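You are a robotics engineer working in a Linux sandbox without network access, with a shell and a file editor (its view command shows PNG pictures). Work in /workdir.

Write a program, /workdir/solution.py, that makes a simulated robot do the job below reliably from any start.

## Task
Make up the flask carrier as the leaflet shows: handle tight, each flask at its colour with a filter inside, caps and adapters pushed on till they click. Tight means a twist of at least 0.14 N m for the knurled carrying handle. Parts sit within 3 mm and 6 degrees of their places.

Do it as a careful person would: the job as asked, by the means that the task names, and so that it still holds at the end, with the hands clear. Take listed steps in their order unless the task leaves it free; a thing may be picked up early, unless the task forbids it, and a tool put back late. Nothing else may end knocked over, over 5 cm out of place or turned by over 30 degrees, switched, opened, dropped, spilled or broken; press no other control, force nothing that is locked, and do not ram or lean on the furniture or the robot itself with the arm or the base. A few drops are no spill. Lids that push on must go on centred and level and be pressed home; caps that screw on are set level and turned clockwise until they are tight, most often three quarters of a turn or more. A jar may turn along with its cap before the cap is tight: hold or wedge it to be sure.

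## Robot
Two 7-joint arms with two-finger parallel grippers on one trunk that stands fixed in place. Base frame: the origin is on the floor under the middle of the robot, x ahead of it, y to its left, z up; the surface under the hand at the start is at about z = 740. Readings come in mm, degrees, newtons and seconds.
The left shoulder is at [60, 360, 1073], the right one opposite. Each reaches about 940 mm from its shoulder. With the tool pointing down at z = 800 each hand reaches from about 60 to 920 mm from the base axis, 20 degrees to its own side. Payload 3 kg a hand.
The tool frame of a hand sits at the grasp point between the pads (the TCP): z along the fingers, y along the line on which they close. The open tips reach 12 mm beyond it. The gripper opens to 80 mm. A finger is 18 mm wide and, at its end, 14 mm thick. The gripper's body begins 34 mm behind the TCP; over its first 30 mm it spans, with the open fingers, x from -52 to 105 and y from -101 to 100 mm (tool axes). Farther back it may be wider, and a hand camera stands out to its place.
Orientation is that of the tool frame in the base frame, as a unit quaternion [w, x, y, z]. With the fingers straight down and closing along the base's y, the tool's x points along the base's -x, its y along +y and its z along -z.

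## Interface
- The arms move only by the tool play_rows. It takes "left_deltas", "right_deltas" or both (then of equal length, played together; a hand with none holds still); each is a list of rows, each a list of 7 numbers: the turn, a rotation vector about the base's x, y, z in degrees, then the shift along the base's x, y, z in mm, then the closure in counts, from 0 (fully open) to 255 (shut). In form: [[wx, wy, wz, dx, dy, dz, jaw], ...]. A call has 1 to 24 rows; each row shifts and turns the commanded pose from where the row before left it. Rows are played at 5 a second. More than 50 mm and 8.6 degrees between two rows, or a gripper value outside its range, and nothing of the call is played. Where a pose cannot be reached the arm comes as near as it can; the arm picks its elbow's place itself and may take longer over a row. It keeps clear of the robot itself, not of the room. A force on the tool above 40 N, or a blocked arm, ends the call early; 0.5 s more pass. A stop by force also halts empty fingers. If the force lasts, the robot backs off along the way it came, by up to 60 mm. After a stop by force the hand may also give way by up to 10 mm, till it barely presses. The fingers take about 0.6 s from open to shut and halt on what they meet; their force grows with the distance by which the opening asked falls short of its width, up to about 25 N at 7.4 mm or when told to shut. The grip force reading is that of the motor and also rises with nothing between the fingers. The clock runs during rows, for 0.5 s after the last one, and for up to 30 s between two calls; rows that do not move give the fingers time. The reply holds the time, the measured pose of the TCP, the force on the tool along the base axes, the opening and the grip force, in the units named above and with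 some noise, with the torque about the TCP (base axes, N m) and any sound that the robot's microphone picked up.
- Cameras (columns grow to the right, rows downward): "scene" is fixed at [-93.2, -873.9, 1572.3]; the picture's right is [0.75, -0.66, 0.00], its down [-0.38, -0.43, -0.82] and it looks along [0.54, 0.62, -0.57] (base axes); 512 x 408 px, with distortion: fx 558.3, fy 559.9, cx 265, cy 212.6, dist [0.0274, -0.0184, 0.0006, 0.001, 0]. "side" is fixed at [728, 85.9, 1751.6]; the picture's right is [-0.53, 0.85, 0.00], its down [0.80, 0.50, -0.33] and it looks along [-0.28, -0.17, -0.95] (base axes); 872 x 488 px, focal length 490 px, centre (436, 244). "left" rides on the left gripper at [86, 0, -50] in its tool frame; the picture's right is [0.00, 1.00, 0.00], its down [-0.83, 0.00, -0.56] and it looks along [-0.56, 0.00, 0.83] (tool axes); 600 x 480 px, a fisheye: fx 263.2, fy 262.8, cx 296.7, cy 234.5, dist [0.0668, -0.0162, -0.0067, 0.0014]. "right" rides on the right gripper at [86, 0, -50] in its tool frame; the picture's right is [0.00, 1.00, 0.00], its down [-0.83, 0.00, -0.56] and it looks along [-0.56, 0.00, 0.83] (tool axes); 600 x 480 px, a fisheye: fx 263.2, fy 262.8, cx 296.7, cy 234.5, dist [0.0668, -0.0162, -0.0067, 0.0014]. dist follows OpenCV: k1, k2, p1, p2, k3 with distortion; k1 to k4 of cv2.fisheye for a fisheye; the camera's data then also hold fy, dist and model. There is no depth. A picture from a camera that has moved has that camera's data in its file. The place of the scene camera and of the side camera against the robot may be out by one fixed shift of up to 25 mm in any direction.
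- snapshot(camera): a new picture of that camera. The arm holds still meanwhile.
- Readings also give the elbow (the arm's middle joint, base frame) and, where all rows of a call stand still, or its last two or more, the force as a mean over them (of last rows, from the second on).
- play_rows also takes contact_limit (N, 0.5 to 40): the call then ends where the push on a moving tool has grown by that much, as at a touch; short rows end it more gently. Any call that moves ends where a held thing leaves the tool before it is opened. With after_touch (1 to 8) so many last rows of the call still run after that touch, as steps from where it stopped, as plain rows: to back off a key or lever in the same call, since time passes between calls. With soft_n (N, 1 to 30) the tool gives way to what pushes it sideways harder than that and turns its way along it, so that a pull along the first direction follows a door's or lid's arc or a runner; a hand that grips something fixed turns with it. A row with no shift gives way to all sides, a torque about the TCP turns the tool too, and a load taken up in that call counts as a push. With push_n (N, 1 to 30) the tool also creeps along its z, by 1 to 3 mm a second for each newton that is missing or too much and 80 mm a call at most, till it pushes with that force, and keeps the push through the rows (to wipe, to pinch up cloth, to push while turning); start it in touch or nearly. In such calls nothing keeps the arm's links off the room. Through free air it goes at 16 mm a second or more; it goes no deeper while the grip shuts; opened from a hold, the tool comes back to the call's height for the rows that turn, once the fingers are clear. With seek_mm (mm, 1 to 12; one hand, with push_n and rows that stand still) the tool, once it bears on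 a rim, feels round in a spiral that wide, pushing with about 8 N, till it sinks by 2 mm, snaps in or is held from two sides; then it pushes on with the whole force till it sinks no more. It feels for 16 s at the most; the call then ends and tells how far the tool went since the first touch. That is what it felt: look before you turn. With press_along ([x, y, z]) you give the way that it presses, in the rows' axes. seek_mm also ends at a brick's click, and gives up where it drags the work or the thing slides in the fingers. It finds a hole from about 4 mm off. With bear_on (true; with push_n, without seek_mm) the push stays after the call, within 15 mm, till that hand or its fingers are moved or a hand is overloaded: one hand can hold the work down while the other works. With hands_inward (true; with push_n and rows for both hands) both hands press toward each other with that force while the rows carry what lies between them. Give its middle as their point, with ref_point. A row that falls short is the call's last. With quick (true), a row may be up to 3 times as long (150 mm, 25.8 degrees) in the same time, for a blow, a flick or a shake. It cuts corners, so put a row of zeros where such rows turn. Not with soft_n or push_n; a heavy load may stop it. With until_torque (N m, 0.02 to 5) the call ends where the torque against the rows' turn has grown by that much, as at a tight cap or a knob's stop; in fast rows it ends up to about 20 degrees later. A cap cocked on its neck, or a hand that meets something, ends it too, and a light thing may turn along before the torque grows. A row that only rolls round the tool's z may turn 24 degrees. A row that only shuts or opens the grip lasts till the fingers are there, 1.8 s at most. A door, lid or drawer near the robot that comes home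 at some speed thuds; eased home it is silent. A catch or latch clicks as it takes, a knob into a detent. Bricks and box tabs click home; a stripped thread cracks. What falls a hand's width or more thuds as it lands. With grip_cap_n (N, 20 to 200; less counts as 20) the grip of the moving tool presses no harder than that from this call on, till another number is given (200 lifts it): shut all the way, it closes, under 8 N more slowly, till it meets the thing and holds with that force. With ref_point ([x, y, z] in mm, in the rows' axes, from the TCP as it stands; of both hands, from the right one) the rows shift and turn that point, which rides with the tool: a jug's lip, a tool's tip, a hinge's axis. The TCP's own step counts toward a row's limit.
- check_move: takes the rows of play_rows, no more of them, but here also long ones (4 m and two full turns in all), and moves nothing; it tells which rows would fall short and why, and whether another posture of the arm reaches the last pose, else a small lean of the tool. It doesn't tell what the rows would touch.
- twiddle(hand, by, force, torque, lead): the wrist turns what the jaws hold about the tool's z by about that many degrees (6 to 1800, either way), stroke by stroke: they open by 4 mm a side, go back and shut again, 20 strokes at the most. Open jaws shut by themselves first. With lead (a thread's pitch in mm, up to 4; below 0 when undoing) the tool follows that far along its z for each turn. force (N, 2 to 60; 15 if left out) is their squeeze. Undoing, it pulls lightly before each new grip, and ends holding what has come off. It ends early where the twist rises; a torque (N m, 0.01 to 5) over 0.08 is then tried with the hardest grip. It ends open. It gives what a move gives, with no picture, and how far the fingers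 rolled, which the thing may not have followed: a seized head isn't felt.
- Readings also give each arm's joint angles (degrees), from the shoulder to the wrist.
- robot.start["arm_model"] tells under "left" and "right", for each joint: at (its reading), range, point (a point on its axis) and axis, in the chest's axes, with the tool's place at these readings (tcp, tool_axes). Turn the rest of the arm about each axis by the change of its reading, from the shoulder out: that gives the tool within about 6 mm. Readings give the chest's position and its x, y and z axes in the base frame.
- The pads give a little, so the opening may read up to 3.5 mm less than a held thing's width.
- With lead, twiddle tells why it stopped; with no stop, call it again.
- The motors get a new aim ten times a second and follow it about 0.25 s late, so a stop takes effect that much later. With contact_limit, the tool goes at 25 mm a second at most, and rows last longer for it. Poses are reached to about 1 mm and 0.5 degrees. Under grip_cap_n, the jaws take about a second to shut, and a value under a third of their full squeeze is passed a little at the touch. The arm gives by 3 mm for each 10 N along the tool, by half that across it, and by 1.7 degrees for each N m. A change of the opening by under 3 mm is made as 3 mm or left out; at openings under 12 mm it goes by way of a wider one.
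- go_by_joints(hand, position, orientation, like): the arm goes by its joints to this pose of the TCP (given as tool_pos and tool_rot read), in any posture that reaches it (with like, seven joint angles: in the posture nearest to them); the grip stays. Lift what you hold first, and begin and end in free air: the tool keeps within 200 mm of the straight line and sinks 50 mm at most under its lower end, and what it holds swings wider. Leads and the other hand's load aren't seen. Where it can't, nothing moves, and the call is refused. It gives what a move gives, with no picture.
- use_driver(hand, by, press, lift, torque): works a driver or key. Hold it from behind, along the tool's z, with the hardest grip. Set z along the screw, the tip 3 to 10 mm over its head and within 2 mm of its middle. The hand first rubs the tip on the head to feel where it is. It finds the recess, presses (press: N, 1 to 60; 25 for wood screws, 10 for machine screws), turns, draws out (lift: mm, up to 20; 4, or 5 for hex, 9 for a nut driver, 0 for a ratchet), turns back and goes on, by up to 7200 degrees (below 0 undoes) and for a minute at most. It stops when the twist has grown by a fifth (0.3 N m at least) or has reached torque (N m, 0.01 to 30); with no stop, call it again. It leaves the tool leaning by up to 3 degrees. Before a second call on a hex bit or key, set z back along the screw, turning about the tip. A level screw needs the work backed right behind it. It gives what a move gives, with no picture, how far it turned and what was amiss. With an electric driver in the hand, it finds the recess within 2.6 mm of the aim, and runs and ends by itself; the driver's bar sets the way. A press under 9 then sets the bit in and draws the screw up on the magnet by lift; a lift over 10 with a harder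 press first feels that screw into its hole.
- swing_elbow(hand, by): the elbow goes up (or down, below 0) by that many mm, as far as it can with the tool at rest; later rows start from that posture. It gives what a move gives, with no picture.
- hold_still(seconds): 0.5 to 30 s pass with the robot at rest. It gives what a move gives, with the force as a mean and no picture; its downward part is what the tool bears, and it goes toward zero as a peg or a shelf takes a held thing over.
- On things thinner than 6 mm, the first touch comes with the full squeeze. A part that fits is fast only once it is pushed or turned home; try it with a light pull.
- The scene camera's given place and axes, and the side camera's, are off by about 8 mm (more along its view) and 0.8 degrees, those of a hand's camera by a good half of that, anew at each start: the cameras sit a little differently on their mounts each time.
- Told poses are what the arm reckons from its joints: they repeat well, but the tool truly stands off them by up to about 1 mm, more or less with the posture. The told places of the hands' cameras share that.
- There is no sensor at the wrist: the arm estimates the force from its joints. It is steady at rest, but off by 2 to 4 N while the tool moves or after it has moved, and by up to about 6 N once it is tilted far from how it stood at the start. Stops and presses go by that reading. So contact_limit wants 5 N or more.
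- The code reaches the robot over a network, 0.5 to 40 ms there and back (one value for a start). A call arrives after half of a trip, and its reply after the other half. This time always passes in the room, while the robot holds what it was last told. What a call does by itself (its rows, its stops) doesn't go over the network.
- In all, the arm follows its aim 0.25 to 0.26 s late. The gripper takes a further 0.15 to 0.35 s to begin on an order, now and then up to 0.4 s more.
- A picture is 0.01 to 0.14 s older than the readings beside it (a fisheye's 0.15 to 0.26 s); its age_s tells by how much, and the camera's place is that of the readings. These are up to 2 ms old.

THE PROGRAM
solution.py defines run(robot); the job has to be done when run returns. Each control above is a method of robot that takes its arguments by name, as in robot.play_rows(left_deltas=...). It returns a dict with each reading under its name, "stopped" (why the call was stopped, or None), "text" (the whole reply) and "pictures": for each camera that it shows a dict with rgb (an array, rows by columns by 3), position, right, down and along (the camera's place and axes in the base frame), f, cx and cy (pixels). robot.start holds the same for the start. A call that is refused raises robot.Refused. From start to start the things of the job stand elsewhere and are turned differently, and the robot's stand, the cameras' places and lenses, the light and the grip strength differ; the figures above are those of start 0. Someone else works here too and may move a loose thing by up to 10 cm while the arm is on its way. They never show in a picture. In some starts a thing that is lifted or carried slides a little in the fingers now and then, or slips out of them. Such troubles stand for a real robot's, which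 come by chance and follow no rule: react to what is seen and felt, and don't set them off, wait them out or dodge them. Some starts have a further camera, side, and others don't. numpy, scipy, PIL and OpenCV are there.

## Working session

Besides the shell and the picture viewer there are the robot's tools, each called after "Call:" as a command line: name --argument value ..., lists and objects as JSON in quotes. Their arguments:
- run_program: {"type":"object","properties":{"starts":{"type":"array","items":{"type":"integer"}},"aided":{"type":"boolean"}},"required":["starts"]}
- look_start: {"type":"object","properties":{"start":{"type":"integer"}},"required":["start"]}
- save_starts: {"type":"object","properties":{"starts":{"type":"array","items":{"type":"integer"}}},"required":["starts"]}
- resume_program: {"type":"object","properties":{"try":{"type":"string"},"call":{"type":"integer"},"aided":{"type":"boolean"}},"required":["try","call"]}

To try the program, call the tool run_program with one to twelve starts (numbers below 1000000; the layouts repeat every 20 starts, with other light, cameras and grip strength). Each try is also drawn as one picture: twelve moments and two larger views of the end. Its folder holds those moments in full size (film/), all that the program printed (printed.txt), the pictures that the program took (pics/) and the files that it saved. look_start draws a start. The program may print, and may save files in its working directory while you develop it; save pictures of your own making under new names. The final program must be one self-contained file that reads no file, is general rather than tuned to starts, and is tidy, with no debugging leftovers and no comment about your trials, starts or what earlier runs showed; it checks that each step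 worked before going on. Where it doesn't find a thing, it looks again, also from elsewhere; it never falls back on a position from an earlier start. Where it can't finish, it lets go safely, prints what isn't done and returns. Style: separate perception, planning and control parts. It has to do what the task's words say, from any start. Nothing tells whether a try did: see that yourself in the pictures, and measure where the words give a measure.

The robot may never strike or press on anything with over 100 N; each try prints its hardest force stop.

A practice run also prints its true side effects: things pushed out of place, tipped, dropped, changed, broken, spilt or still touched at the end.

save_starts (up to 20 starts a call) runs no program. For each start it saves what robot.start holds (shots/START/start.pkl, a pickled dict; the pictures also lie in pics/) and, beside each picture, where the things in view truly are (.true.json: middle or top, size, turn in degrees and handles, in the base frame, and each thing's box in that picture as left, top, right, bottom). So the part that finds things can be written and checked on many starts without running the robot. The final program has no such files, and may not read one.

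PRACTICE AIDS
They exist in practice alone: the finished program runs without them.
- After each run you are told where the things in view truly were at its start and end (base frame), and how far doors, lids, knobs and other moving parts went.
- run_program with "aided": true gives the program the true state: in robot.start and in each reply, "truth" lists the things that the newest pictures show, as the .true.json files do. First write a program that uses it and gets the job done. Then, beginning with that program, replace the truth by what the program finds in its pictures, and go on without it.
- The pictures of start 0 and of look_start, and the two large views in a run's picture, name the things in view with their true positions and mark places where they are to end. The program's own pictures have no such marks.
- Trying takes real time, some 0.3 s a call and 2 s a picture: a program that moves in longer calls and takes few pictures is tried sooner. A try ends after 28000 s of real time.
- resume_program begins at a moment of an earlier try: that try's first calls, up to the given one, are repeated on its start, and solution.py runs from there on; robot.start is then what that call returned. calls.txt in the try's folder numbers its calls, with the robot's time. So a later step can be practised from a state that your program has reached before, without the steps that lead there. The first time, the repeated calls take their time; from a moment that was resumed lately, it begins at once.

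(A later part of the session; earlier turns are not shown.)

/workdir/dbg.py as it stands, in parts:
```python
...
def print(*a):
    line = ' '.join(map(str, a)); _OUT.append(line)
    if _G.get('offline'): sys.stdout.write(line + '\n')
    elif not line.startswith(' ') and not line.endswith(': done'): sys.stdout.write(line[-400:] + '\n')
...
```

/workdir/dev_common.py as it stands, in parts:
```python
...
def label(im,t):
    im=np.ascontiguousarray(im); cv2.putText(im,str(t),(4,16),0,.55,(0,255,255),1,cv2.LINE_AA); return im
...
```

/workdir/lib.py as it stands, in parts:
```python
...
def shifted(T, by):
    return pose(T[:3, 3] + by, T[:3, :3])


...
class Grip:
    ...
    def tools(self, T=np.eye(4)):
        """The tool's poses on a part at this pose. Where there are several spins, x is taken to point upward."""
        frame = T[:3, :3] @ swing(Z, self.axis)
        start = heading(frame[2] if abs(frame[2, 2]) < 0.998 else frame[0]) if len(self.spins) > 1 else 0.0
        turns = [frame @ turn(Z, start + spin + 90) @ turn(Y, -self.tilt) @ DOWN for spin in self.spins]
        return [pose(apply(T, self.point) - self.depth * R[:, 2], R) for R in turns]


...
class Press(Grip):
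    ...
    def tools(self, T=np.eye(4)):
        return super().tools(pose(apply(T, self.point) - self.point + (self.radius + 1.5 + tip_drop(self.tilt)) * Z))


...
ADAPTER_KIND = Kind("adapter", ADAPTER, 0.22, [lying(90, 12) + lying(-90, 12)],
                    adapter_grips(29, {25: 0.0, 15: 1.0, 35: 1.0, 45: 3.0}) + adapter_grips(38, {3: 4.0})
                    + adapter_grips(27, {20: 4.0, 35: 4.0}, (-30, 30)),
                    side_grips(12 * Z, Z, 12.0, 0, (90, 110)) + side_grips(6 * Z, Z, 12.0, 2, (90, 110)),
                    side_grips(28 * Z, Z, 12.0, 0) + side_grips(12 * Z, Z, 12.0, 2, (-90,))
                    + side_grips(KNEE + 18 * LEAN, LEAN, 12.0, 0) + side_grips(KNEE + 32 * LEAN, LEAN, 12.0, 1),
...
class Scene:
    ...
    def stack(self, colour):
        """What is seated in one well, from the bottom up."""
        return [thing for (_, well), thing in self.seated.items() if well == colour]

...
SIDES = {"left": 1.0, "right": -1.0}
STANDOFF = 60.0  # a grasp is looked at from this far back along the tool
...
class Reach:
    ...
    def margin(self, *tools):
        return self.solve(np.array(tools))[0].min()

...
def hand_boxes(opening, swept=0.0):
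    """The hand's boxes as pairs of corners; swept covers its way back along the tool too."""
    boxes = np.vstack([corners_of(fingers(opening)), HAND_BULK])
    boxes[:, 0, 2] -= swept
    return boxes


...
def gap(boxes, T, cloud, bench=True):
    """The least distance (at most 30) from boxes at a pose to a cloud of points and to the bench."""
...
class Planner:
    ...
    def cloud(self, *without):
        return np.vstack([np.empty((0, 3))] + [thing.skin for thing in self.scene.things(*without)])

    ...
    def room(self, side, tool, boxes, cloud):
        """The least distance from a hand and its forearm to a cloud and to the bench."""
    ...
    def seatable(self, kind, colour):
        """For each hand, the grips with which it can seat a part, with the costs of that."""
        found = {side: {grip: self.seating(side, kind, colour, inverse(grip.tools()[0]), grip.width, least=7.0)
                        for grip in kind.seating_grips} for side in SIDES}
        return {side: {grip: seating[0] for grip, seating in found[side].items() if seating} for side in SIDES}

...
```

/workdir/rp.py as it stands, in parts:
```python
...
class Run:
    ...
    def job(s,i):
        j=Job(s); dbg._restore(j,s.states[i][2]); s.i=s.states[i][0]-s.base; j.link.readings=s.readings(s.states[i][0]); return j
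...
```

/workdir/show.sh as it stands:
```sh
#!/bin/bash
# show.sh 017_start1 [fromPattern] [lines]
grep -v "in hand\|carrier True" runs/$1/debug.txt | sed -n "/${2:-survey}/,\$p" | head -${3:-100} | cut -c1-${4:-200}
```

View /workdir/v/a.png

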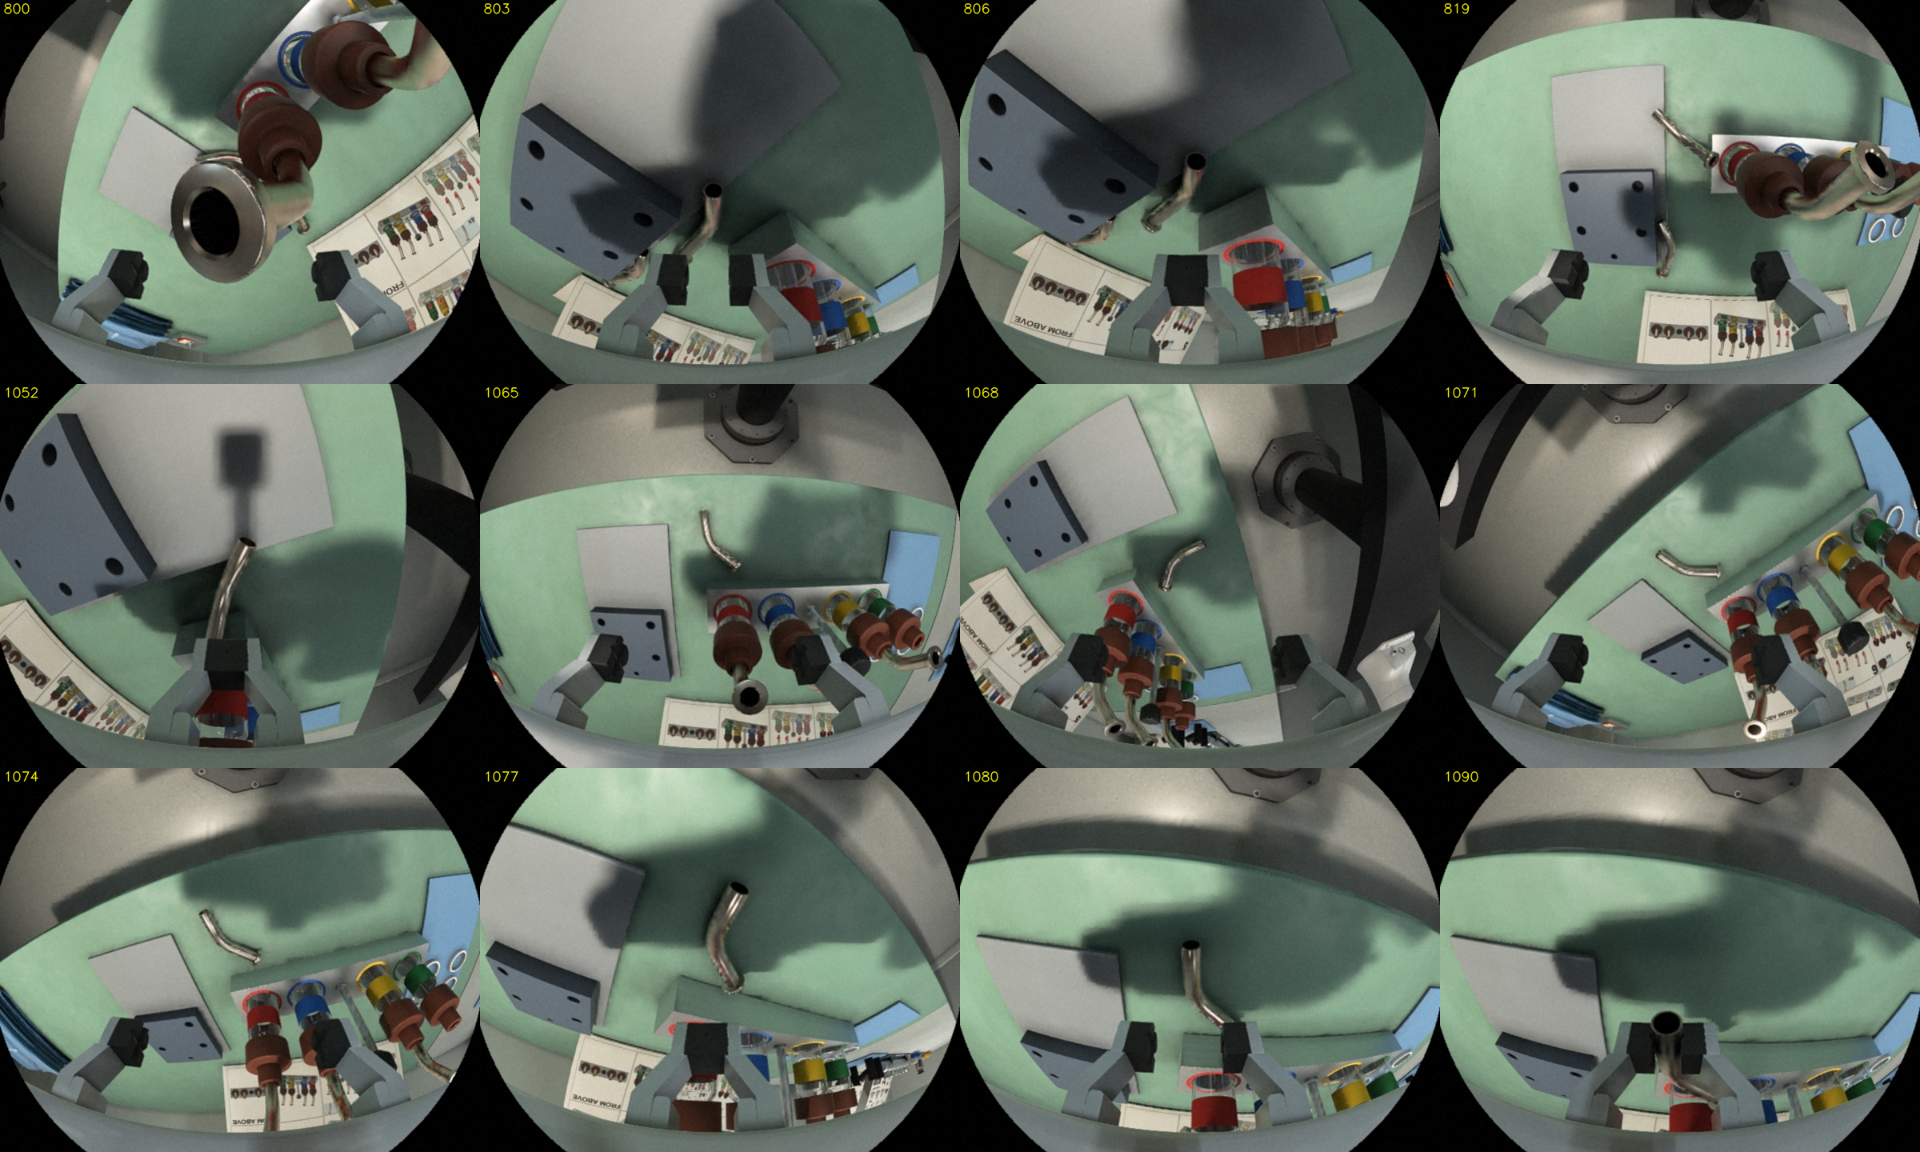

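```bash
cd /workdir; ./show.sh 022_start42 "adapter at blue" 150 210 | grep -v "support\|held q" | head -60; cat > t29.py <<'E'
from rp import *
for name,i in (('022_start48',46),('022_start42',-1)):
    R=Run(name); j=R.job(i); sc=j.scene; p=j.planner; k=ADAPTER_KIND
    seat=p.seatable(k,'green'); print(name,{s:{(g.tilt,g.spins):round(float(c),1) for g,c in d.items()} for s,d in seat.items()}, [t.middle for t in sc.loose])
    goal=sc.goal(k,'green'); cloud=p.cloud(*sc.stack('green'))
    for g in k.seating_grips:
        T=goal@g.tools()[0]
        print('  ',g.tilt,g.spins,[ (round(j.arms[s].reach.margin(T)),round(j.arms[s].reach.margin(shifted(T,70*Z)))) for s in SIDES], round(p.room('right',T,hand_boxes(21,STANDOFF),cloud),1), round(gap(hand_boxes(21),T,cloud),1))
E
OMP_NUM_THREADS=1 python3 t29.py
```

```text
   #917 t1386 == state 20: adapter at blue
   #917 t1386 choose 3.4s right tilt 90 pt [ 0.  0. 12.] depth 7.5 open 19.0 yaw 121 lean 3 cost 29.5
   #923 t1396 confirm True q 0.34 at [ 807.2 -237.5  750.3] tilt 88.8 | err [0.2 1.5 1.3] true tilt 92
   #931 t1407 took w 11.0 F 35.3 right tilt 90 pt [ 0.  0. 12.] depth 7.5 open 24.0 yaw 120 lean 1 cost 24.2
   #943 t1422 show left tilt -15 pt [ 0.  0. 43.] depth 0.0 open 26.0 yaw -159 lean 60 cost 10.7
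   #951 t1432 took w 11.7 F 34.8 left tilt -15 pt [ 0.  0. 43.] depth 0.0 open 26.0 yaw -159 lean 60 cost 10.7
   #956 t1437 hand_over True 1.4s
   #956 t1437 == state 21: adapter at blue
   #982 t1468 [play_rows] stopped=None heard=snap
   #985 t1472 lower 2.2 True 933.5:0 931.5:0 929.0:1 927.9:1 926.0:1 924.9:3 920.9:3 918.4:6 917.4:8 917.1:9 916.9:11 916.6:13 915.9:15 915.8:15 912.0:10* 911.8:13 911.8:15 911.8:8 F [0.  3.1 8.4]
   #988 t1475    NEW POS angled steel adapter [582. -44. 911.] yaw 30.0 tilt 0
   #988 t1475 seated adapter True q 0.28 dz 0.2 yaw 1.6 true 2.3 at [582.2 -44.1 910.2] tilt 0.1 | err [ 0.2 -0.1 -0.8] true tilt 0
   #988 t1475 == state 22: adapter at yellow
   #988 t1475 choose 2.6s right tilt 0 pt [ 0.  1. 46.] depth 0.0 open 1.0 yaw 10 lean 0 cost 34.4
   #996 t1489 confirm True q 0.28 at [ 722.1 -223.3  744. ] tilt 87.5 | err [ 0.1 -0.3 -8. ] true tilt 101
   #1000 t1496 [play_rows] stopped=stopped in row 3 (right hand): the force on the tool changed by as much as was asked; the commanded pose now lies on the row's line, as far along as t heard=None
   #1005 t1504 slid [-0. 34. -0.] of [ 0. 32.  0.]
   #1005 t1504 == state 23: adapter at yellow
   #1008 t1506    NEW POS angled steel adapter [ 718. -177.  749.] yaw 93.0 tilt 92
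   #1014 t1514 discover adapter 2/2 9s
   #1014 t1514 choose 12.0s right tilt 0 pt [ 0.  1. 46.] depth 0.0 open 1.0 yaw 30 lean 0 cost 34.5
   #1020 t1530 confirm True q 0.31 at [ 717.3 -176.3  748. ] tilt 90.0 | err [-0.7  0.7 -1. ] true tilt 92
   #1023 t1534 confirm True q 0.30 at [ 716.8 -177.2  748. ] tilt 90.0 | err [-1.2 -0.2 -1. ] true tilt 92
   #1031 t1544 took w 11.2 F 34.4 right tilt 90 pt [ 0.  0. 12.] depth 7.5 open 30.0 yaw -6 lean 0 cost 29.3
   #1044 t1558 show left tilt -3 pt [ 0.  0. 50.] depth 0.0 open 26.0 yaw 7 lean 50 cost 13.9
   #1052 t1568 took w 11.7 F 35.0 left tilt -3 pt [ 0.  0. 50.] depth 0.0 open 26.0 yaw 7 lean 50 cost 13.9
   #1057 t1573 hand_over True 1.2s
   #1057 t1573 == state 24: adapter at yellow
adapter at yellow: it has shifted in the hand
   #1063 t1583 == state 25: adapter at yellow
   #1073 t1594 show right tilt 90 pt [ 0.  0. 12.] depth 0 open 26.0 yaw 67 lean 47 cost 1.1
   #1099 t1625 [play_rows] stopped=None heard=snap
   #1104 t1631 lower 0.0 True 943.3:-0 941.2:-0 939.1:0 936.9:0 934.7:-0 932.4:2 930.5:5 927.2:2 925.4:5 924.7:8 924.2:9 923.7:11 923.6:11 923.3:13 919.2:8* 919.1:10 919.0:12 918.9:14 918.9:15 918.9:8 F [-1.6  
   #1108 t1635    NEW POS angled steel adapter [666.   1. 911.] yaw 36.0 tilt 0
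   #1108 t1635 seated adapter True q 0.33 dz 5.0 yaw 7.8 true 8.3 at [660.    7.3 910.4] tilt 12.0 | err [-6.   6.3 -0.6] true tilt 0
   #1114 t1640 seated adapter True q 0.37 dz 0.2 yaw 5.5 true 8.3 at [665.4   1.3 910.2] tilt 0.0 | err [-0.6  0.3 -0.8] true tilt 0
adapter at yellow: it is turned by 6 degrees
   #1114 t1640 == state 26: adapter at yellow
   #1119 t1649 seated adapter True q 0.46 dz 0.8 yaw 8.9 true 8.3 at [666.1   1.6 910.8] tilt 0.4 | err [ 0.1  0.6 -0.2] true tilt 0
   #1127 t1659 took w 11.8 F 35.6 right tilt 25 pt [ 0.  0. 44.] depth 0.0 open 30.0 yaw 126 lean 25 cost 2.5
   #1132 t1664 seated adapter True q 0.48 dz -0.1 yaw -1.1 true -0.7 at [668.6   1.5 909.9] tilt 0.3 | err [ 0.6 -1.5 -0.1] true tilt 1
   #1132 t1664 == state 27: adapter at green
   #1132 t1664 choose 1.3s right tilt 0 pt [ 0.  1. 46.] depth 0.0 open 1.0 yaw -10 lean 0 cost 35.5
   #1138 t1671 confirm True q 0.31 at [ 780.7 -374.3  749.8] tilt 90.6
   #1142 t1679 [play_rows] stopped=stopped in row 3 (right hand): the force on the tool changed by as much as was asked; the commanded pose now lies on the row's line, as far along as t heard=None
   #1146 t1685 slid [ 10. -23.  -0.] of [  8. -24.   0.]
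   #1146 t1685 == state 28: adapter at green
   #1152 t1692 discover adapter 0/1 9s
   #1164 t1712 discover adapter 0/1 13s
   #1170 t1733 discover adapter 0/1 9s
   #1176 t1750 discover adapter 0/1 8s
   #1185 t1767 discover adapter 0/1 13s
   #1194 t1789 discover adapter 0/1 13s
   #1200 t1810 discover adapter 0/1 7s
   #1209 t1829 discover adapter 1/1 8s
adapter at green: no way to take it was found
   #1209 t1829 == state 29: adapter at green
   #1220 t1862 discover adapter 0/1 11s
   #1226 t1881 discover adapter 0/1 6s
   #1235 t1897 discover adapter 1/1 8s
022_start48 {'left': {}, 'right': {(25, (0,)): 1.9, (15, (0,)): 2.1, (35, (0,)): 2.4, (45, (0,)): 3.3, (-45, (180,)): 5.9, (3, (0,)): 5.5, (20, (30,)): 1.5, (-20, (210,)): 7.8, (35, (30,)): 2.5, (-35, (210,)): 4.0}} []
   25 (0,) [(1, -3), (59, 60)] 13.0 13.0
   -25 (180,) [(-1, -2), (7, 5)] 13.0 13.0
   15 (0,) [(-1, -3), (50, 47)] 6.4 6.4
   -15 (180,) [(0, -5), (6, 3)] 6.4 6.4
   35 (0,) [(1, -2), (53, 54)] 18.8 18.8
   -35 (180,) [(0, -1), (11, 5)] 18.8 18.8
   45 (0,) [(-2, 0), (44, 46)] 22.8 22.8
   -45 (180,) [(1, -2), (36, 23)] 22.8 22.8
   3 (0,) [(-5, -10), (31, 26)] 2.4 2.4
   -3 (180,) [(-2, -7), (3, 3)] 2.4 2.4
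   20 (-30,) [(17, 16), (59, 58)] -15.0 -7.5
   -20 (150,) [(17, 14), (43, 42)] -15.0 -7.5
   35 (-30,) [(26, 27), (40, 43)] -7.9 -7.2
   -35 (150,) [(27, 26), (41, 44)] -7.9 -7.2
   20 (30,) [(-20, -26), (44, 41)] 22.3 22.3
   -20 (210,) [(-20, -21), (14, 11)] 23.2 23.2
   35 (30,) [(-30, -34), (49, 50)] 26.5 26.5
   -35 (210,) [(-35, -35), (33, 28)] 26.5 26.5
022_start42 {'left': {(-3, (180,)): 11.0}, 'right': {(-25, (180,)): 11.1, (15, (0,)): 9.9, (-15, (180,)): 12.1, (35, (0,)): 13.4, (3, (0,)): 13.3, (-3, (180,)): 14.6}} []
   25 (0,) [(-24, -29), (12, 6)] 13.5 13.5
   -25 (180,) [(-21, -24), (10, 9)] 13.5 13.5
   15 (0,) [(-6, -14), (13, 10)] 7.0 7.0
   -15 (180,) [(-4, -8), (12, 8)] 7.0 7.0
   35 (0,) [(-40, -46), (7, 7)] 19.3 19.3
   -35 (180,) [(-37, -40), (9, 5)] 19.3 19.3
   45 (0,) [(-56, -62), (7, 3)] 21.6 21.6
   -45 (180,) [(-51, -56), (4, 5)] 21.6 21.6
   3 (0,) [(-5, -6), (13, 9)] 2.6 2.6
   -3 (180,) [(15, 10), (12, 8)] 2.6 2.6
   20 (-30,) [(-7, -4), (30, 28)] -14.0 -7.4
   -20 (150,) [(3, -2), (15, 12)] -14.0 -7.4
   35 (-30,) [(-16, -16), (36, 36)] -7.2 -6.6
   -35 (150,) [(-10, -17), (31, 27)] -7.2 -6.6
   20 (30,) [(-19, -23), (-9, -11)] 21.3 21.3
   -20 (210,) [(-23, -27), (-5, -13)] 23.0 23.0
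   35 (30,) [(-47, -51), (-26, -26)] 24.8 24.8
   -35 (210,) [(-51, -55), (-21, -26)] 24.8 24.8
```

```bash
cd /workdir; python3 - <<'E'
from rp import *
R=Run('022_start42')
ims=[]
for n in [n for n in R.snaps if 1133<n<1180][:12]:
    ims.append(label(cv2.imread(R.files[n]),str(n)))
cv2.imwrite('v/a.png',cv2.resize(np.vstack([np.hstack(ims[i:i+4]) for i in (0,4,8)]),None,fx=.8,fy=.8))
E
```

```text
(no output)
```

View /workdir/v/a.png

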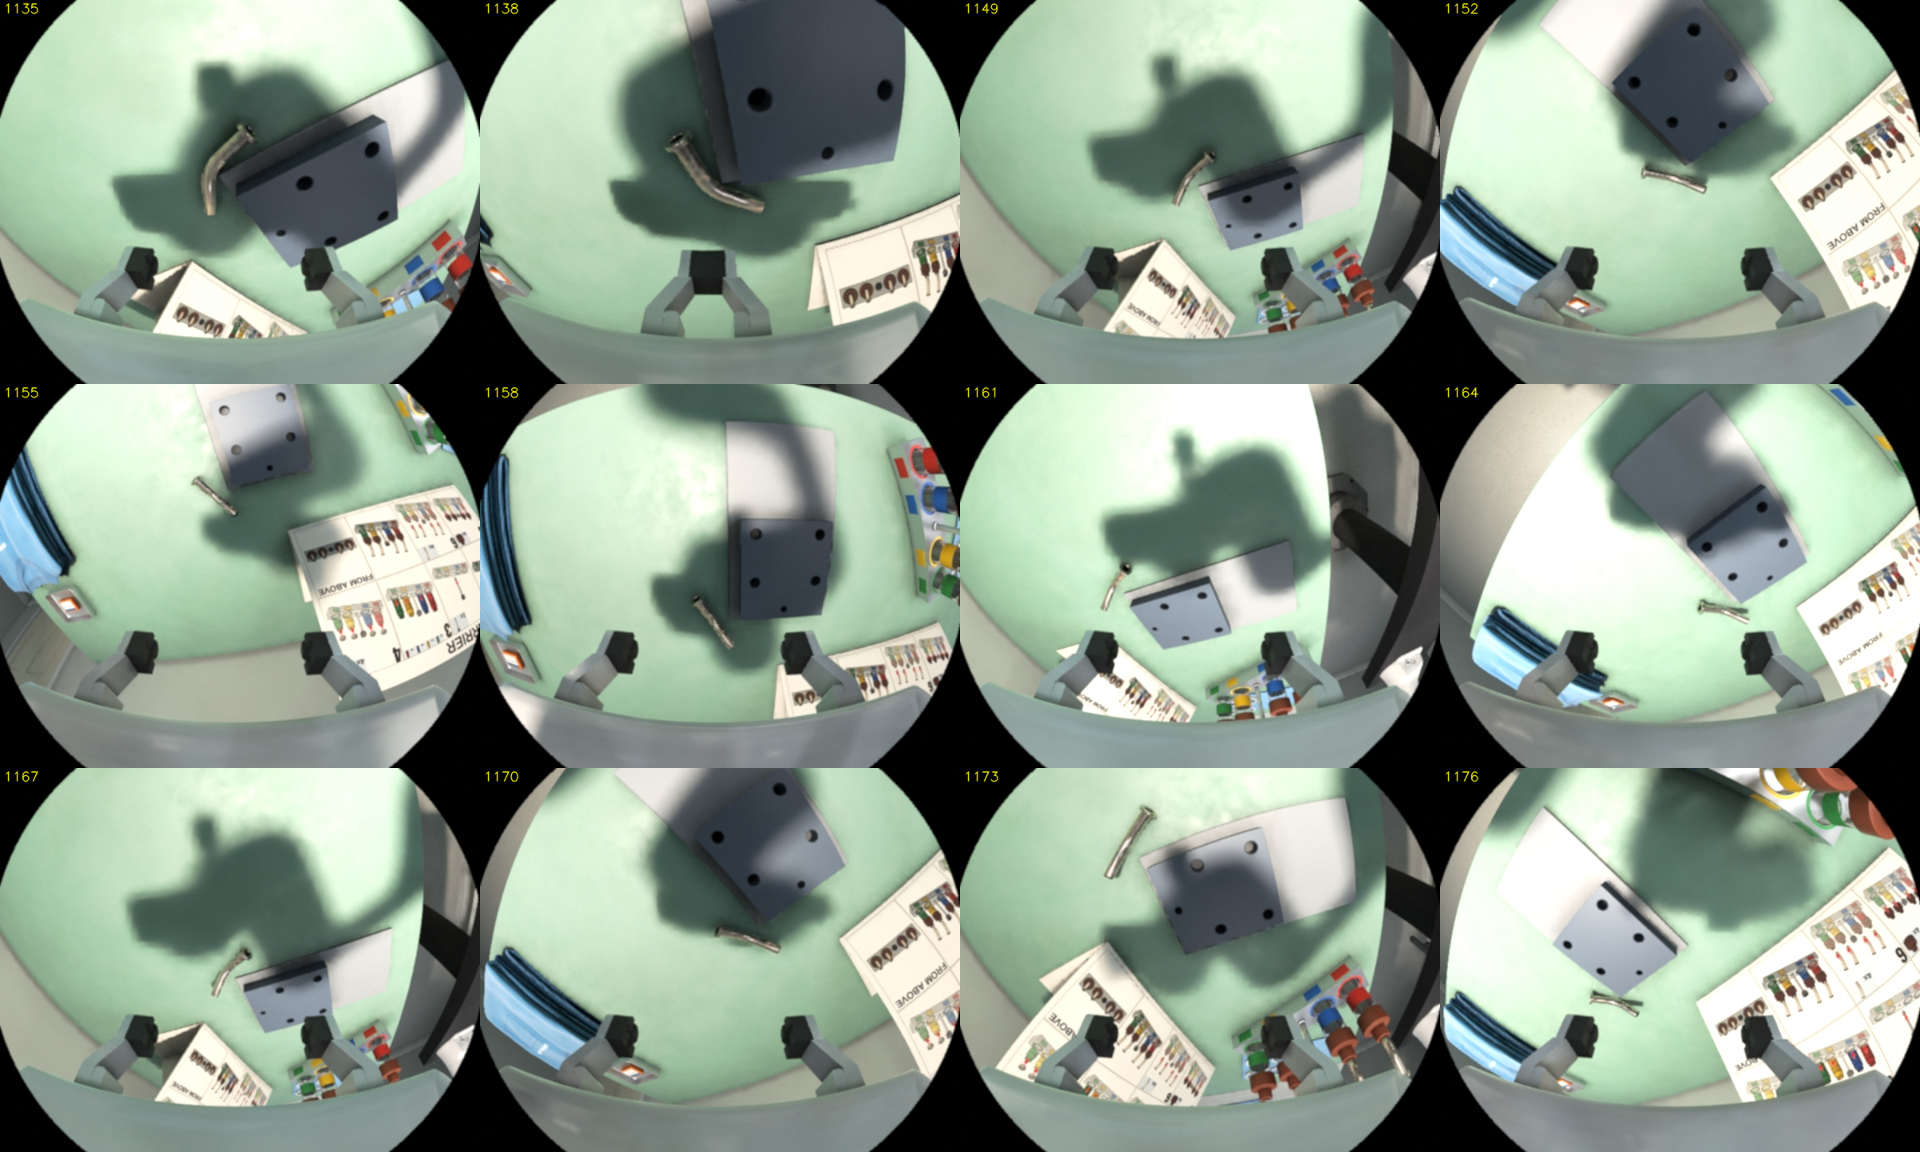

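```bash
cd /workdir; grep -n "took w \(17\.\|19\.\|20\.[246]\)" runs/*/debug.txt runs/*/printed.txt 2>/dev/null | cut -c1-160; f=$(grep -l "took w 19\.[12]" runs/*/debug.txt runs/*/printed.txt | head -1); grep -A14 -m2 "took w 19\.[12]" $f | cut -c1-400
```

```text
runs/017_start6/debug.txt:175:   #364 t653 took w 19.4 F 35.3 left tilt 0 pt [ 0.  0. 40.] depth 0.0 open 41.0 yaw -30 lean 1 cost 0.7
runs/017_start6/debug.txt:189:   #406 t711 took w 20.2 F 39.7 right tilt 0 pt [ 0.  0. 40.] depth 0.0 open 41.0 yaw 45 lean 0 cost 0.9
runs/017_start6/debug.txt:206:   #450 t764 took w 20.2 F 39.3 right tilt 0 pt [ 0.  0. 40.] depth 0.0 open 41.0 yaw 45 lean 1 cost 1.0
runs/017_start6/debug.txt:223:   #488 t813 took w 19.2 F 35.7 right tilt 0 pt [ 0.  0. 40.] depth 0.0 open 41.0 yaw 60 lean 1 cost 0.5
runs/017_start7/debug.txt:201:   #465 t793 took w 20.6 F 1.2 left tilt 0 pt [ 0.  0. 40.] depth 0.0 open 41.0 yaw -30 lean 0 cost 1.3
runs/017_start7/debug.txt:218:   #502 t842 took w 19.7 F 25.0 left tilt 0 pt [ 0.  0. 40.] depth 0.0 open 41.0 yaw -60 lean 1 cost 1.4
runs/017_start7/debug.txt:238:   #561 t934 took w 19.2 F 24.1 right tilt 0 pt [ 0.  0. 40.] depth 0.0 open 41.0 yaw 90 lean 9 cost 1.4
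runs/022_start48/debug.txt:169:   #459 t734 took w 20.6 F 6.3 left tilt 0 pt [ 0.  0. 40.] depth 0.0 open 41.0 yaw -15 lean 1 cost 0.5
runs/014_start1/printed.txt:187:   #365 t584 took w 20.4 F 20.7 left tilt -12 pt [ 0.  0. 43.] depth 0.0 open 41.0 yaw -45 lean 12 cost 1.6
runs/014_start1/printed.txt:248:   #557 t852 took w 17.6 F 20.4 left tilt -12 pt [ 0.  0. 43.] depth 0.0 open 41.0 yaw -15 lean 12 cost 1.9
runs/014_start2/printed.txt:212:   #450 t715 took w 17.6 F 42.9 left tilt 0 pt [ 0.  0. 41.] depth 0.0 open 41.0 yaw -15 lean 1 cost 2.0
runs/014_start3/printed.txt:190:   #367 t596 took w 19.1 F 22.8 left tilt -12 pt [ 0.  0. 43.] depth 0.0 open 41.0 yaw -15 lean 13 cost 1.9
   #488 t813 took w 19.2 F 35.7 right tilt 0 pt [ 0.  0. 40.] depth 0.0 open 41.0 yaw 60 lean 1 cost 0.5
   #491 t819    in hand: true [ 1.4  0.3 17.6] tilt 0 believed [ 0.  -0.  17.4] w 19.4
   #491 t819 held q 0.59 moved [0.1 0.  0.3] at [ 450.3 -113.7  929. ] tilt 0.4 | err [ 1.3  0.3 -0. ] true tilt 0
   #491 t819 carrier True q 0.59 yaw -152.5 at [545.7 -63.  758. ] tilt 0.0 | err [ 0.7  0.  -0. ] true tilt 0
   #491 t819 support green flask q 0.54 at [ 450.  -112.9  800.8] tilt 0.1 | err [ 1.   0.1 -0.2] true tilt 0
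   #493 t821    in hand: true [ 1.3 -0.2 17.8] tilt 0 believed [ 0.2  0.  17.6] w 23.5
   #493 t821 held q 0.58 moved [ 0.1 -0.1  0.2] at [ 449.9 -113.4  896. ] tilt 0.3 | err [0.9 0.6 0. ] true tilt 0
   #493 t821 carrier True q 0.46 yaw -152.5 at [545.9 -63.2 758. ] tilt 0.0 | err [ 0.9 -0.2 -0. ] true tilt 0
   #493 t821 support green flask q 0.50 at [ 450.4 -113.1  800.8] tilt 0.0 | err [ 1.4 -0.1 -0.2] true tilt 0
   #512 t842 [play_rows] stopped=None heard=snap
   #515 t846 lower 0.3 True 906.4:2 904.9:2 902.8:2 901.0:3 898.6:2 896.7:1 893.1:3 889.9:1 885.6:3 882.8:3 881.9:3 881.8:5 881.7:9 881.6:12 880.8:12* 880.7:14 880.7:16 880.8:9 F [-0.8 -0.7  8.8]
   #519 t850    NEW POS brown rubber cap [ 450. -113.  863.] yaw -123.0 tilt 0
   #519 t850 seated cap True q 0.66 dz -0.0  at [ 450.4 -112.9  862.6] tilt 0.1 | err [ 0.4  0.1 -0.4] true tilt 0
   #519 t850 == state 15: adapter at red
   #519 t850 choose 16.5s right tilt 15 pt [ 0.  0. 43.] depth 0.0 open 30.0 yaw 1 lean 10 cost 5.3
```

```bash
cd /workdir; sed -n '170,222p' runs/017_start6/debug.txt | grep -v "carrier\|support" | cut -c1-330;  sed -n '198,262p' runs/017_start7/debug.txt | grep -v "carrier\|support"| cut -c1-300; grep -n "squash" src_bak_1030/* | cut -c1-220
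```

```text
   #353 t635 seated filter True q 0.71 dz -0.1  at [ 450.4 -113.8  853.9] tilt 0.0 | err [ 1.4  0.2 -0.1] true tilt 0
   #353 t635 == state 11: cap at red
   #353 t635 choose 0.4s left tilt 0 pt [ 0.  0. 40.] depth 0.0 open 41.0 yaw -30 lean 0 cost 0.7
   #356 t644 confirm True q 0.45 at [515.5  99.3 767.8] tilt 0.8
   #364 t653 [play_rows] stopped=stopped in row 3 (left hand): the held thing left the tool; the commanded pose is now the measured one heard=None
   #364 t653 took w 19.4 F 35.3 left tilt 0 pt [ 0.  0. 40.] depth 0.0 open 41.0 yaw -30 lean 1 cost 0.7
   #367 t658 held q 0.55 moved [-0.2  0.1  0.1] at [642.  -12.  929.1] tilt 0.4
   #369 t660 held q 0.58 moved [-0.1 -0.1 -0.1] at [641.7 -13.8 896.3] tilt 0.1
   #389 t684 [play_rows] stopped=None heard=snap
   #391 t686 lower -0.5 True 906.4:3 904.0:3 901.9:3 900.5:4 899.6:6 896.1:7 894.2:5 891.7:6 887.1:3 883.8:3 882.3:3 881.3:3 880.9:4 880.9:7 880.8:9 880.8:10 880.8:12 880.6:14 879.5:15* 879.5:18 879.5:10 F [-1.2  0.3 10.5]
   #395 t690 seated cap True q 0.57 dz -0.1  at [641.7 -14.  862.6] tilt 0.2
   #395 t690 == state 12: cap at blue
   #395 t690 choose 0.3s right tilt 0 pt [ 0.  0. 40.] depth 0.0 open 41.0 yaw 45 lean 1 cost 1.0
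   #398 t701 confirm True q 0.51 at [447.6  99.6 767.8] tilt 0.5 | err [ 0.6  0.6 -1.2] true tilt 0
   #406 t711 [play_rows] stopped=stopped in row 3 (right hand): the held thing left the tool; the commanded pose is now the measured one heard=None
   #406 t711 took w 20.2 F 39.7 right tilt 0 pt [ 0.  0. 40.] depth 0.0 open 41.0 yaw 45 lean 0 cost 0.9
   #409 t716    in hand: true [ 1.2  0.5 15.7] tilt 0 believed [ 0.  -0.  17.4] w 20.2
   #409 t716 held q 0.58 moved [-0.3 -0.1 -0.5] at [588.5 -42.  928.8] tilt 0.2 | err [ 1.5  0.  -1.2] true tilt 0
   #411 t718    in hand: true [ 1.1  0.7 16. ] tilt 1 believed [-0.2 -0.2 16.9] w 23.0
   #411 t718 held q 0.45 moved [-0.1 -0.  -0.2] at [588.7 -42.2 896.3] tilt 0.2 | err [ 1.7 -0.2 -0.7] true tilt 1
   #432 t742 [play_rows] stopped=None heard=snap
   #435 t745 lower -0.3 True 906.1:1 904.0:2 902.0:2 899.7:3 897.8:2 895.9:3 892.3:1 888.9:3 885.4:2 882.2:1 880.8:1 880.4:2 880.1:5 880.0:7 880.0:8 879.8:10 878.9:12* 878.9:13 879.0:17 879.1:8 F [2.  1.8 8.3]
   #439 t749    NEW POS brown rubber cap [588. -41. 863.] yaw -108.0 tilt 0
   #439 t749 seated cap True q 0.52 dz 0.0  at [588.9 -41.6 862.7] tilt 0.1 | err [ 0.9 -0.6 -0.3] true tilt 0
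   #439 t749 == state 13: cap at yellow
   #439 t749 choose 0.2s right tilt 0 pt [ 0.  0. 40.] depth 0.0 open 41.0 yaw 45 lean 1 cost 1.1
   #442 t755 confirm True q 0.51 at [515.9 183.2 768.1] tilt 0.8 | err [ 0.9  0.2 -0.9] true tilt 0
   #450 t764 [play_rows] stopped=stopped in row 3 (right hand): the held thing left the tool; the commanded pose is now the measured one heard=None
   #450 t764 took w 20.2 F 39.3 right tilt 0 pt [ 0.  0. 40.] depth 0.0 open 41.0 yaw 45 lean 1 cost 1.0
   #453 t770    in hand: true [ 1.1  0.2 16.8] tilt 1 believed [ 0.  -0.  17.4] w 20.2
   #453 t770 held q 0.60 moved [ 0.1 -0.1 -0.1] at [505.  -84.9 929.5] tilt 0.2 | err [ 1.   0.1 -0.5] true tilt 1
   #455 t773    in hand: true [ 1.   0.2 17. ] tilt 0 believed [ 0.1 -0.2 17.3] w 23.0
   #455 t773 held q 0.62 moved [ 0.  -0.1  0.1] at [503.9 -85.  895.7] tilt 0.3 | err [ 0.9  0.  -0.3] true tilt 0
   #471 t791 [play_rows] stopped=None heard=snap
   #474 t794 lower -0.5 True 906.4:0 904.4:1 901.7:-0 900.2:0 898.1:1 896.5:1 892.8:0 889.0:2 886.3:4 882.0:4 881.0:4 880.9:6 880.7:8 880.5:10 879.6:10* 879.6:12 879.5:16 879.6:6 F [-0.9  0.2  6.5]
   #477 t797    NEW POS brown rubber cap [503. -85. 863.] yaw -108.0 tilt 0
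   #477 t797 seated cap True q 0.65 dz -0.1  at [503.7 -85.1 862.5] tilt 0.2 | err [ 0.7 -0.1 -0.5] true tilt 0
   #477 t797 == state 14: cap at green
   #477 t797 choose 0.1s right tilt 0 pt [ 0.  0. 40.] depth 0.0 open 41.0 yaw 60 lean 1 cost 0.5
   #480 t803 confirm True q 0.53 at [447.6 183.5 768. ] tilt 0.6 | err [ 0.6  0.5 -1. ] true tilt 0
   #488 t813 [play_rows] stopped=stopped in row 3 (right hand): the held thing left the tool; the commanded pose is now the measured one heard=None
   #455 t778 choose 2.3s left tilt 0 pt [ 0.  0. 40.] depth 0.0 open 41.0 yaw -30 lean 0 cost 1.6
   #457 t783 confirm True q 0.52 at [447.6 344.1 768.4] tilt 0.2 | err [-0.4  0.1 -0.6] true tilt 0
   #465 t793 [play_rows] stopped=stopped in row 3 (left hand): the held thing left the tool; the commanded pose is now the measured one heard=None
   #465 t793 took w 20.6 F 1.2 left tilt 0 pt [ 0.  0. 40.] depth 0.0 open 41.0 yaw -30 lean 0 cost 1.3
   #468 t799    in hand: true [-0.3 -0.5 18.3] tilt 0 believed [-0.  -0.  17.3] w 21.8
   #468 t799 held q 0.49 moved [-0.1 -0.   0.3] at [527.3 106.4 929.6] tilt 0.4 | err [0.3 0.4 0.6] true tilt 0
   #470 t801    in hand: true [-0.3 -0.5 18.1] tilt 1 believed [-0.1 -0.1 17.7] w 21.8
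   #470 t801 held q 0.54 moved [-0.2  0.1  0.1] at [527.5 108.3 896.3] tilt 0.8 | err [0.5 0.3 0.3] true tilt 1
   #485 t818 [play_rows] stopped=None heard=snap
   #488 t822 lower 0.6 True 906.6:-0 904.2:-0 902.2:-0 900.4:0 898.5:-0 896.5:0 893.2:1 889.4:3 885.9:1 883.1:1 882.7:5 882.7:5 881.6:7 881.2:9* 881.1:12 881.1:15 880.9:5 F [-0.2 -0.7  5.4]
   #491 t825    NEW POS brown rubber cap [527. 108. 863.] yaw -116.0 tilt 0
   #491 t825 seated cap True q 0.56 dz -0.0  at [527.5 108.5 862.6] tilt 0.1 | err [ 0.5  0.5 -0.4] true tilt 0
   #491 t825 == state 16: cap at yellow
   #491 t825 choose 1.5s left tilt 0 pt [ 0.  0. 40.] depth 0.0 open 41.0 yaw -60 lean 0 cost 1.8
   #494 t832 confirm True q 0.50 at [515.6 259.6 767.9] tilt 1.0
   #502 t842 [play_rows] stopped=stopped in row 3 (left hand): the held thing left the tool; the commanded pose is now the measured one heard=None
   #502 t842 took w 19.7 F 25.0 left tilt 0 pt [ 0.  0. 40.] depth 0.0 open 41.0 yaw -60 lean 1 cost 1.4
   #505 t848 held q 0.53 moved [-0.2  0.   0.1] at [561.1  18.1 929. ] tilt 0.7
   #507 t850 held q 0.48 moved [ 0.1 -0.1  0.2] at [561.5  19.1 895.7] tilt 0.2
   #523 t868 [play_rows] stopped=None heard=snap
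   #526 t872 lower 0.5 True 906.9:-1 904.6:-1 902.4:-1 901.1:-1 898.6:-0 896.7:-1 893.5:-1 889.8:1 886.0:-0 882.7:-0 882.0:0 881.8:2 881.7:4 881.3:6 880.9:9* 880.8:11 880.8:13 880.9:6 F [ 1.2 -1.7  6.2]
   #530 t876 seated cap True q 0.53 dz 0.0  at [560.8  18.3 862.7] tilt 0.1
   #530 t876 == state 17: cap at green
   #530 t876 choose 0.1s right tilt 0 pt [ 0.  0. 40.] depth 0.0 open 41.0 yaw 29 lean 9 cost 1.7
   #534 t888 confirm True q 0.51 at [400.4 234.6 765.3] tilt 9.2 | err [ 1.4 -0.4 -1.7] true tilt 10
   #539 t894 [play_rows] stopped=stopped in row 3 (right hand): the held thing left the tool; the commanded pose is now the measured one heard=None
cap at green: the fingers shut to 17 mm
   #541 t897 == state 18: cap at green
   #549 t914 discover cap True 1 1s
   #549 t914 choose 1.2s right tilt 0 pt [ 0.  0. 40.] depth 0.0 open 41.0 yaw 90 lean 8 cost 1.7
   #553 t925 confirm True q 0.65 at [399.8 234.8 765.8] tilt 9.1 | err [ 0.8 -0.2 -1.2] true tilt 10
   #561 t934 [play_rows] stopped=stopped in row 3 (right hand): the held thing left the tool; the commanded pose is now the measured one heard=None
   #561 t934 took w 19.2 F 24.1 right tilt 0 pt [ 0.  0. 40.] depth 0.0 open 41.0 yaw 90 lean 9 cost 1.4
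   #564 t941    in hand: true [ 1.2  0.6 16.7] tilt 0 believed [ 0.1  0.  17.4] w 19.2
   #564 t941 held q 0.60 moved [-0.  0. -0.] at [581.7 -38.  929.4] tilt 0.3 | err [ 0.7  1.  -0.6] true tilt 0
   #566 t943    in hand: true [ 1.2 -0.3 17.3] tilt 1 believed [ 0.   0.  17.3] w 23.7
   #566 t943 held q 0.55 moved [-0.1 -0.   0. ] at [582.  -37.6 896. ] tilt 0.3 | err [-0.   1.4 -0. ] true tilt 1
   #583 t962 [play_rows] stopped=None heard=snap
   #587 t966 lower 0.0 True 906.2:-0 903.9:-0 902.4:0 900.3:-0 898.2:-0 895.8:-1 892.6:-0 889.0:-0 886.0:0 882.5:0 881.3:-0 881.2:2 881.1:4 881.1:6 880.2:9* 880.1:11 880.1:13 880.0:15 880.0:9 F [-0.7 -1.3  8.9]
   #591 t971    NEW POS brown rubber cap [582. -39. 863.] yaw -163.0 tilt 0
   #591 t971 seated cap True q 0.50 dz -0.1  at [582.  -37.9 862.6] tilt 0.1 | err [ 0.   1.1 -0.4] true tilt 0
   #591 t971 == state 19: adapter at red
   #591 t971 choose 5.9s right tilt 15 pt [ 0.  0. 43.] depth 0.0 open 30.0 yaw -3 lean 10 cost 2.7
   #593 t981 confirm True q 0.45 at [ 571.9 -254.8  788.8] tilt 4.6 | err [ 0.9  0.2 -1.2] true tilt 4
   #601 t991 took w 12.2 F 28.9 right tilt 15 pt [ 0.  0. 43.] depth 0.0 open 30.0 yaw -3 lean 10 cost 2.5
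   #604 t997    in hand: true [-15.8   0.5   2.8] tilt 1 believed [-17.3   0.    3.5] w 12.0
   #604 t997 held q 0.54 moved [-0.  -0.5  0. ] at [523.9 170.6 974.7] tilt 0.3 | err [ 1.9 -0.4 -0.3] true tilt 1
   #606 t999    in hand: true [-16.2   0.2   2.7] tilt 1 believed [-17.3  -0.5   3.5] w 12.2
   #606 t999 held q 0.51 moved [-0.  -0.1  0. ] at [524.6 170.8 942.4] tilt 0.1 | err [ 1.6 -0.2 -0.6] true tilt 1
src_bak_1030/b_models.py:257:    squash: float = 0.0  # a soft part is pinched by only this share of its width, so that it stays round
src_bak_1030/b_models.py:277:                side_grips(12 * Z, Z, 47.0, 1), side_grips(37 * Z, Z, 23.0, 1), 100.0, 21.5, "clicks", squash=0.1)
src_bak_1030/d_scene.py:166:        narrowed = views[0].opening / grip.width if thing.kind.squash else 1.0
src_bak_1030/d_scene.py:167:        squash = hand @ np.diag([1, narrowed, 1, 1]) @ inverse(hand)
src_bak_1030/d_scene.py:173:            T = fit(thing.shape, squash @ thing.pose, views, slack, frame, others, rough=favour == 1)
src_bak_1030/d_scene.py:177:        thing.pose = rigid(inverse(squash) @ T)
src_bak_1030/f_control.py:137:            self.shut(grasp.grip.width * (1 - part.kind.squash) if part.kind.squash else 0.0)
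```

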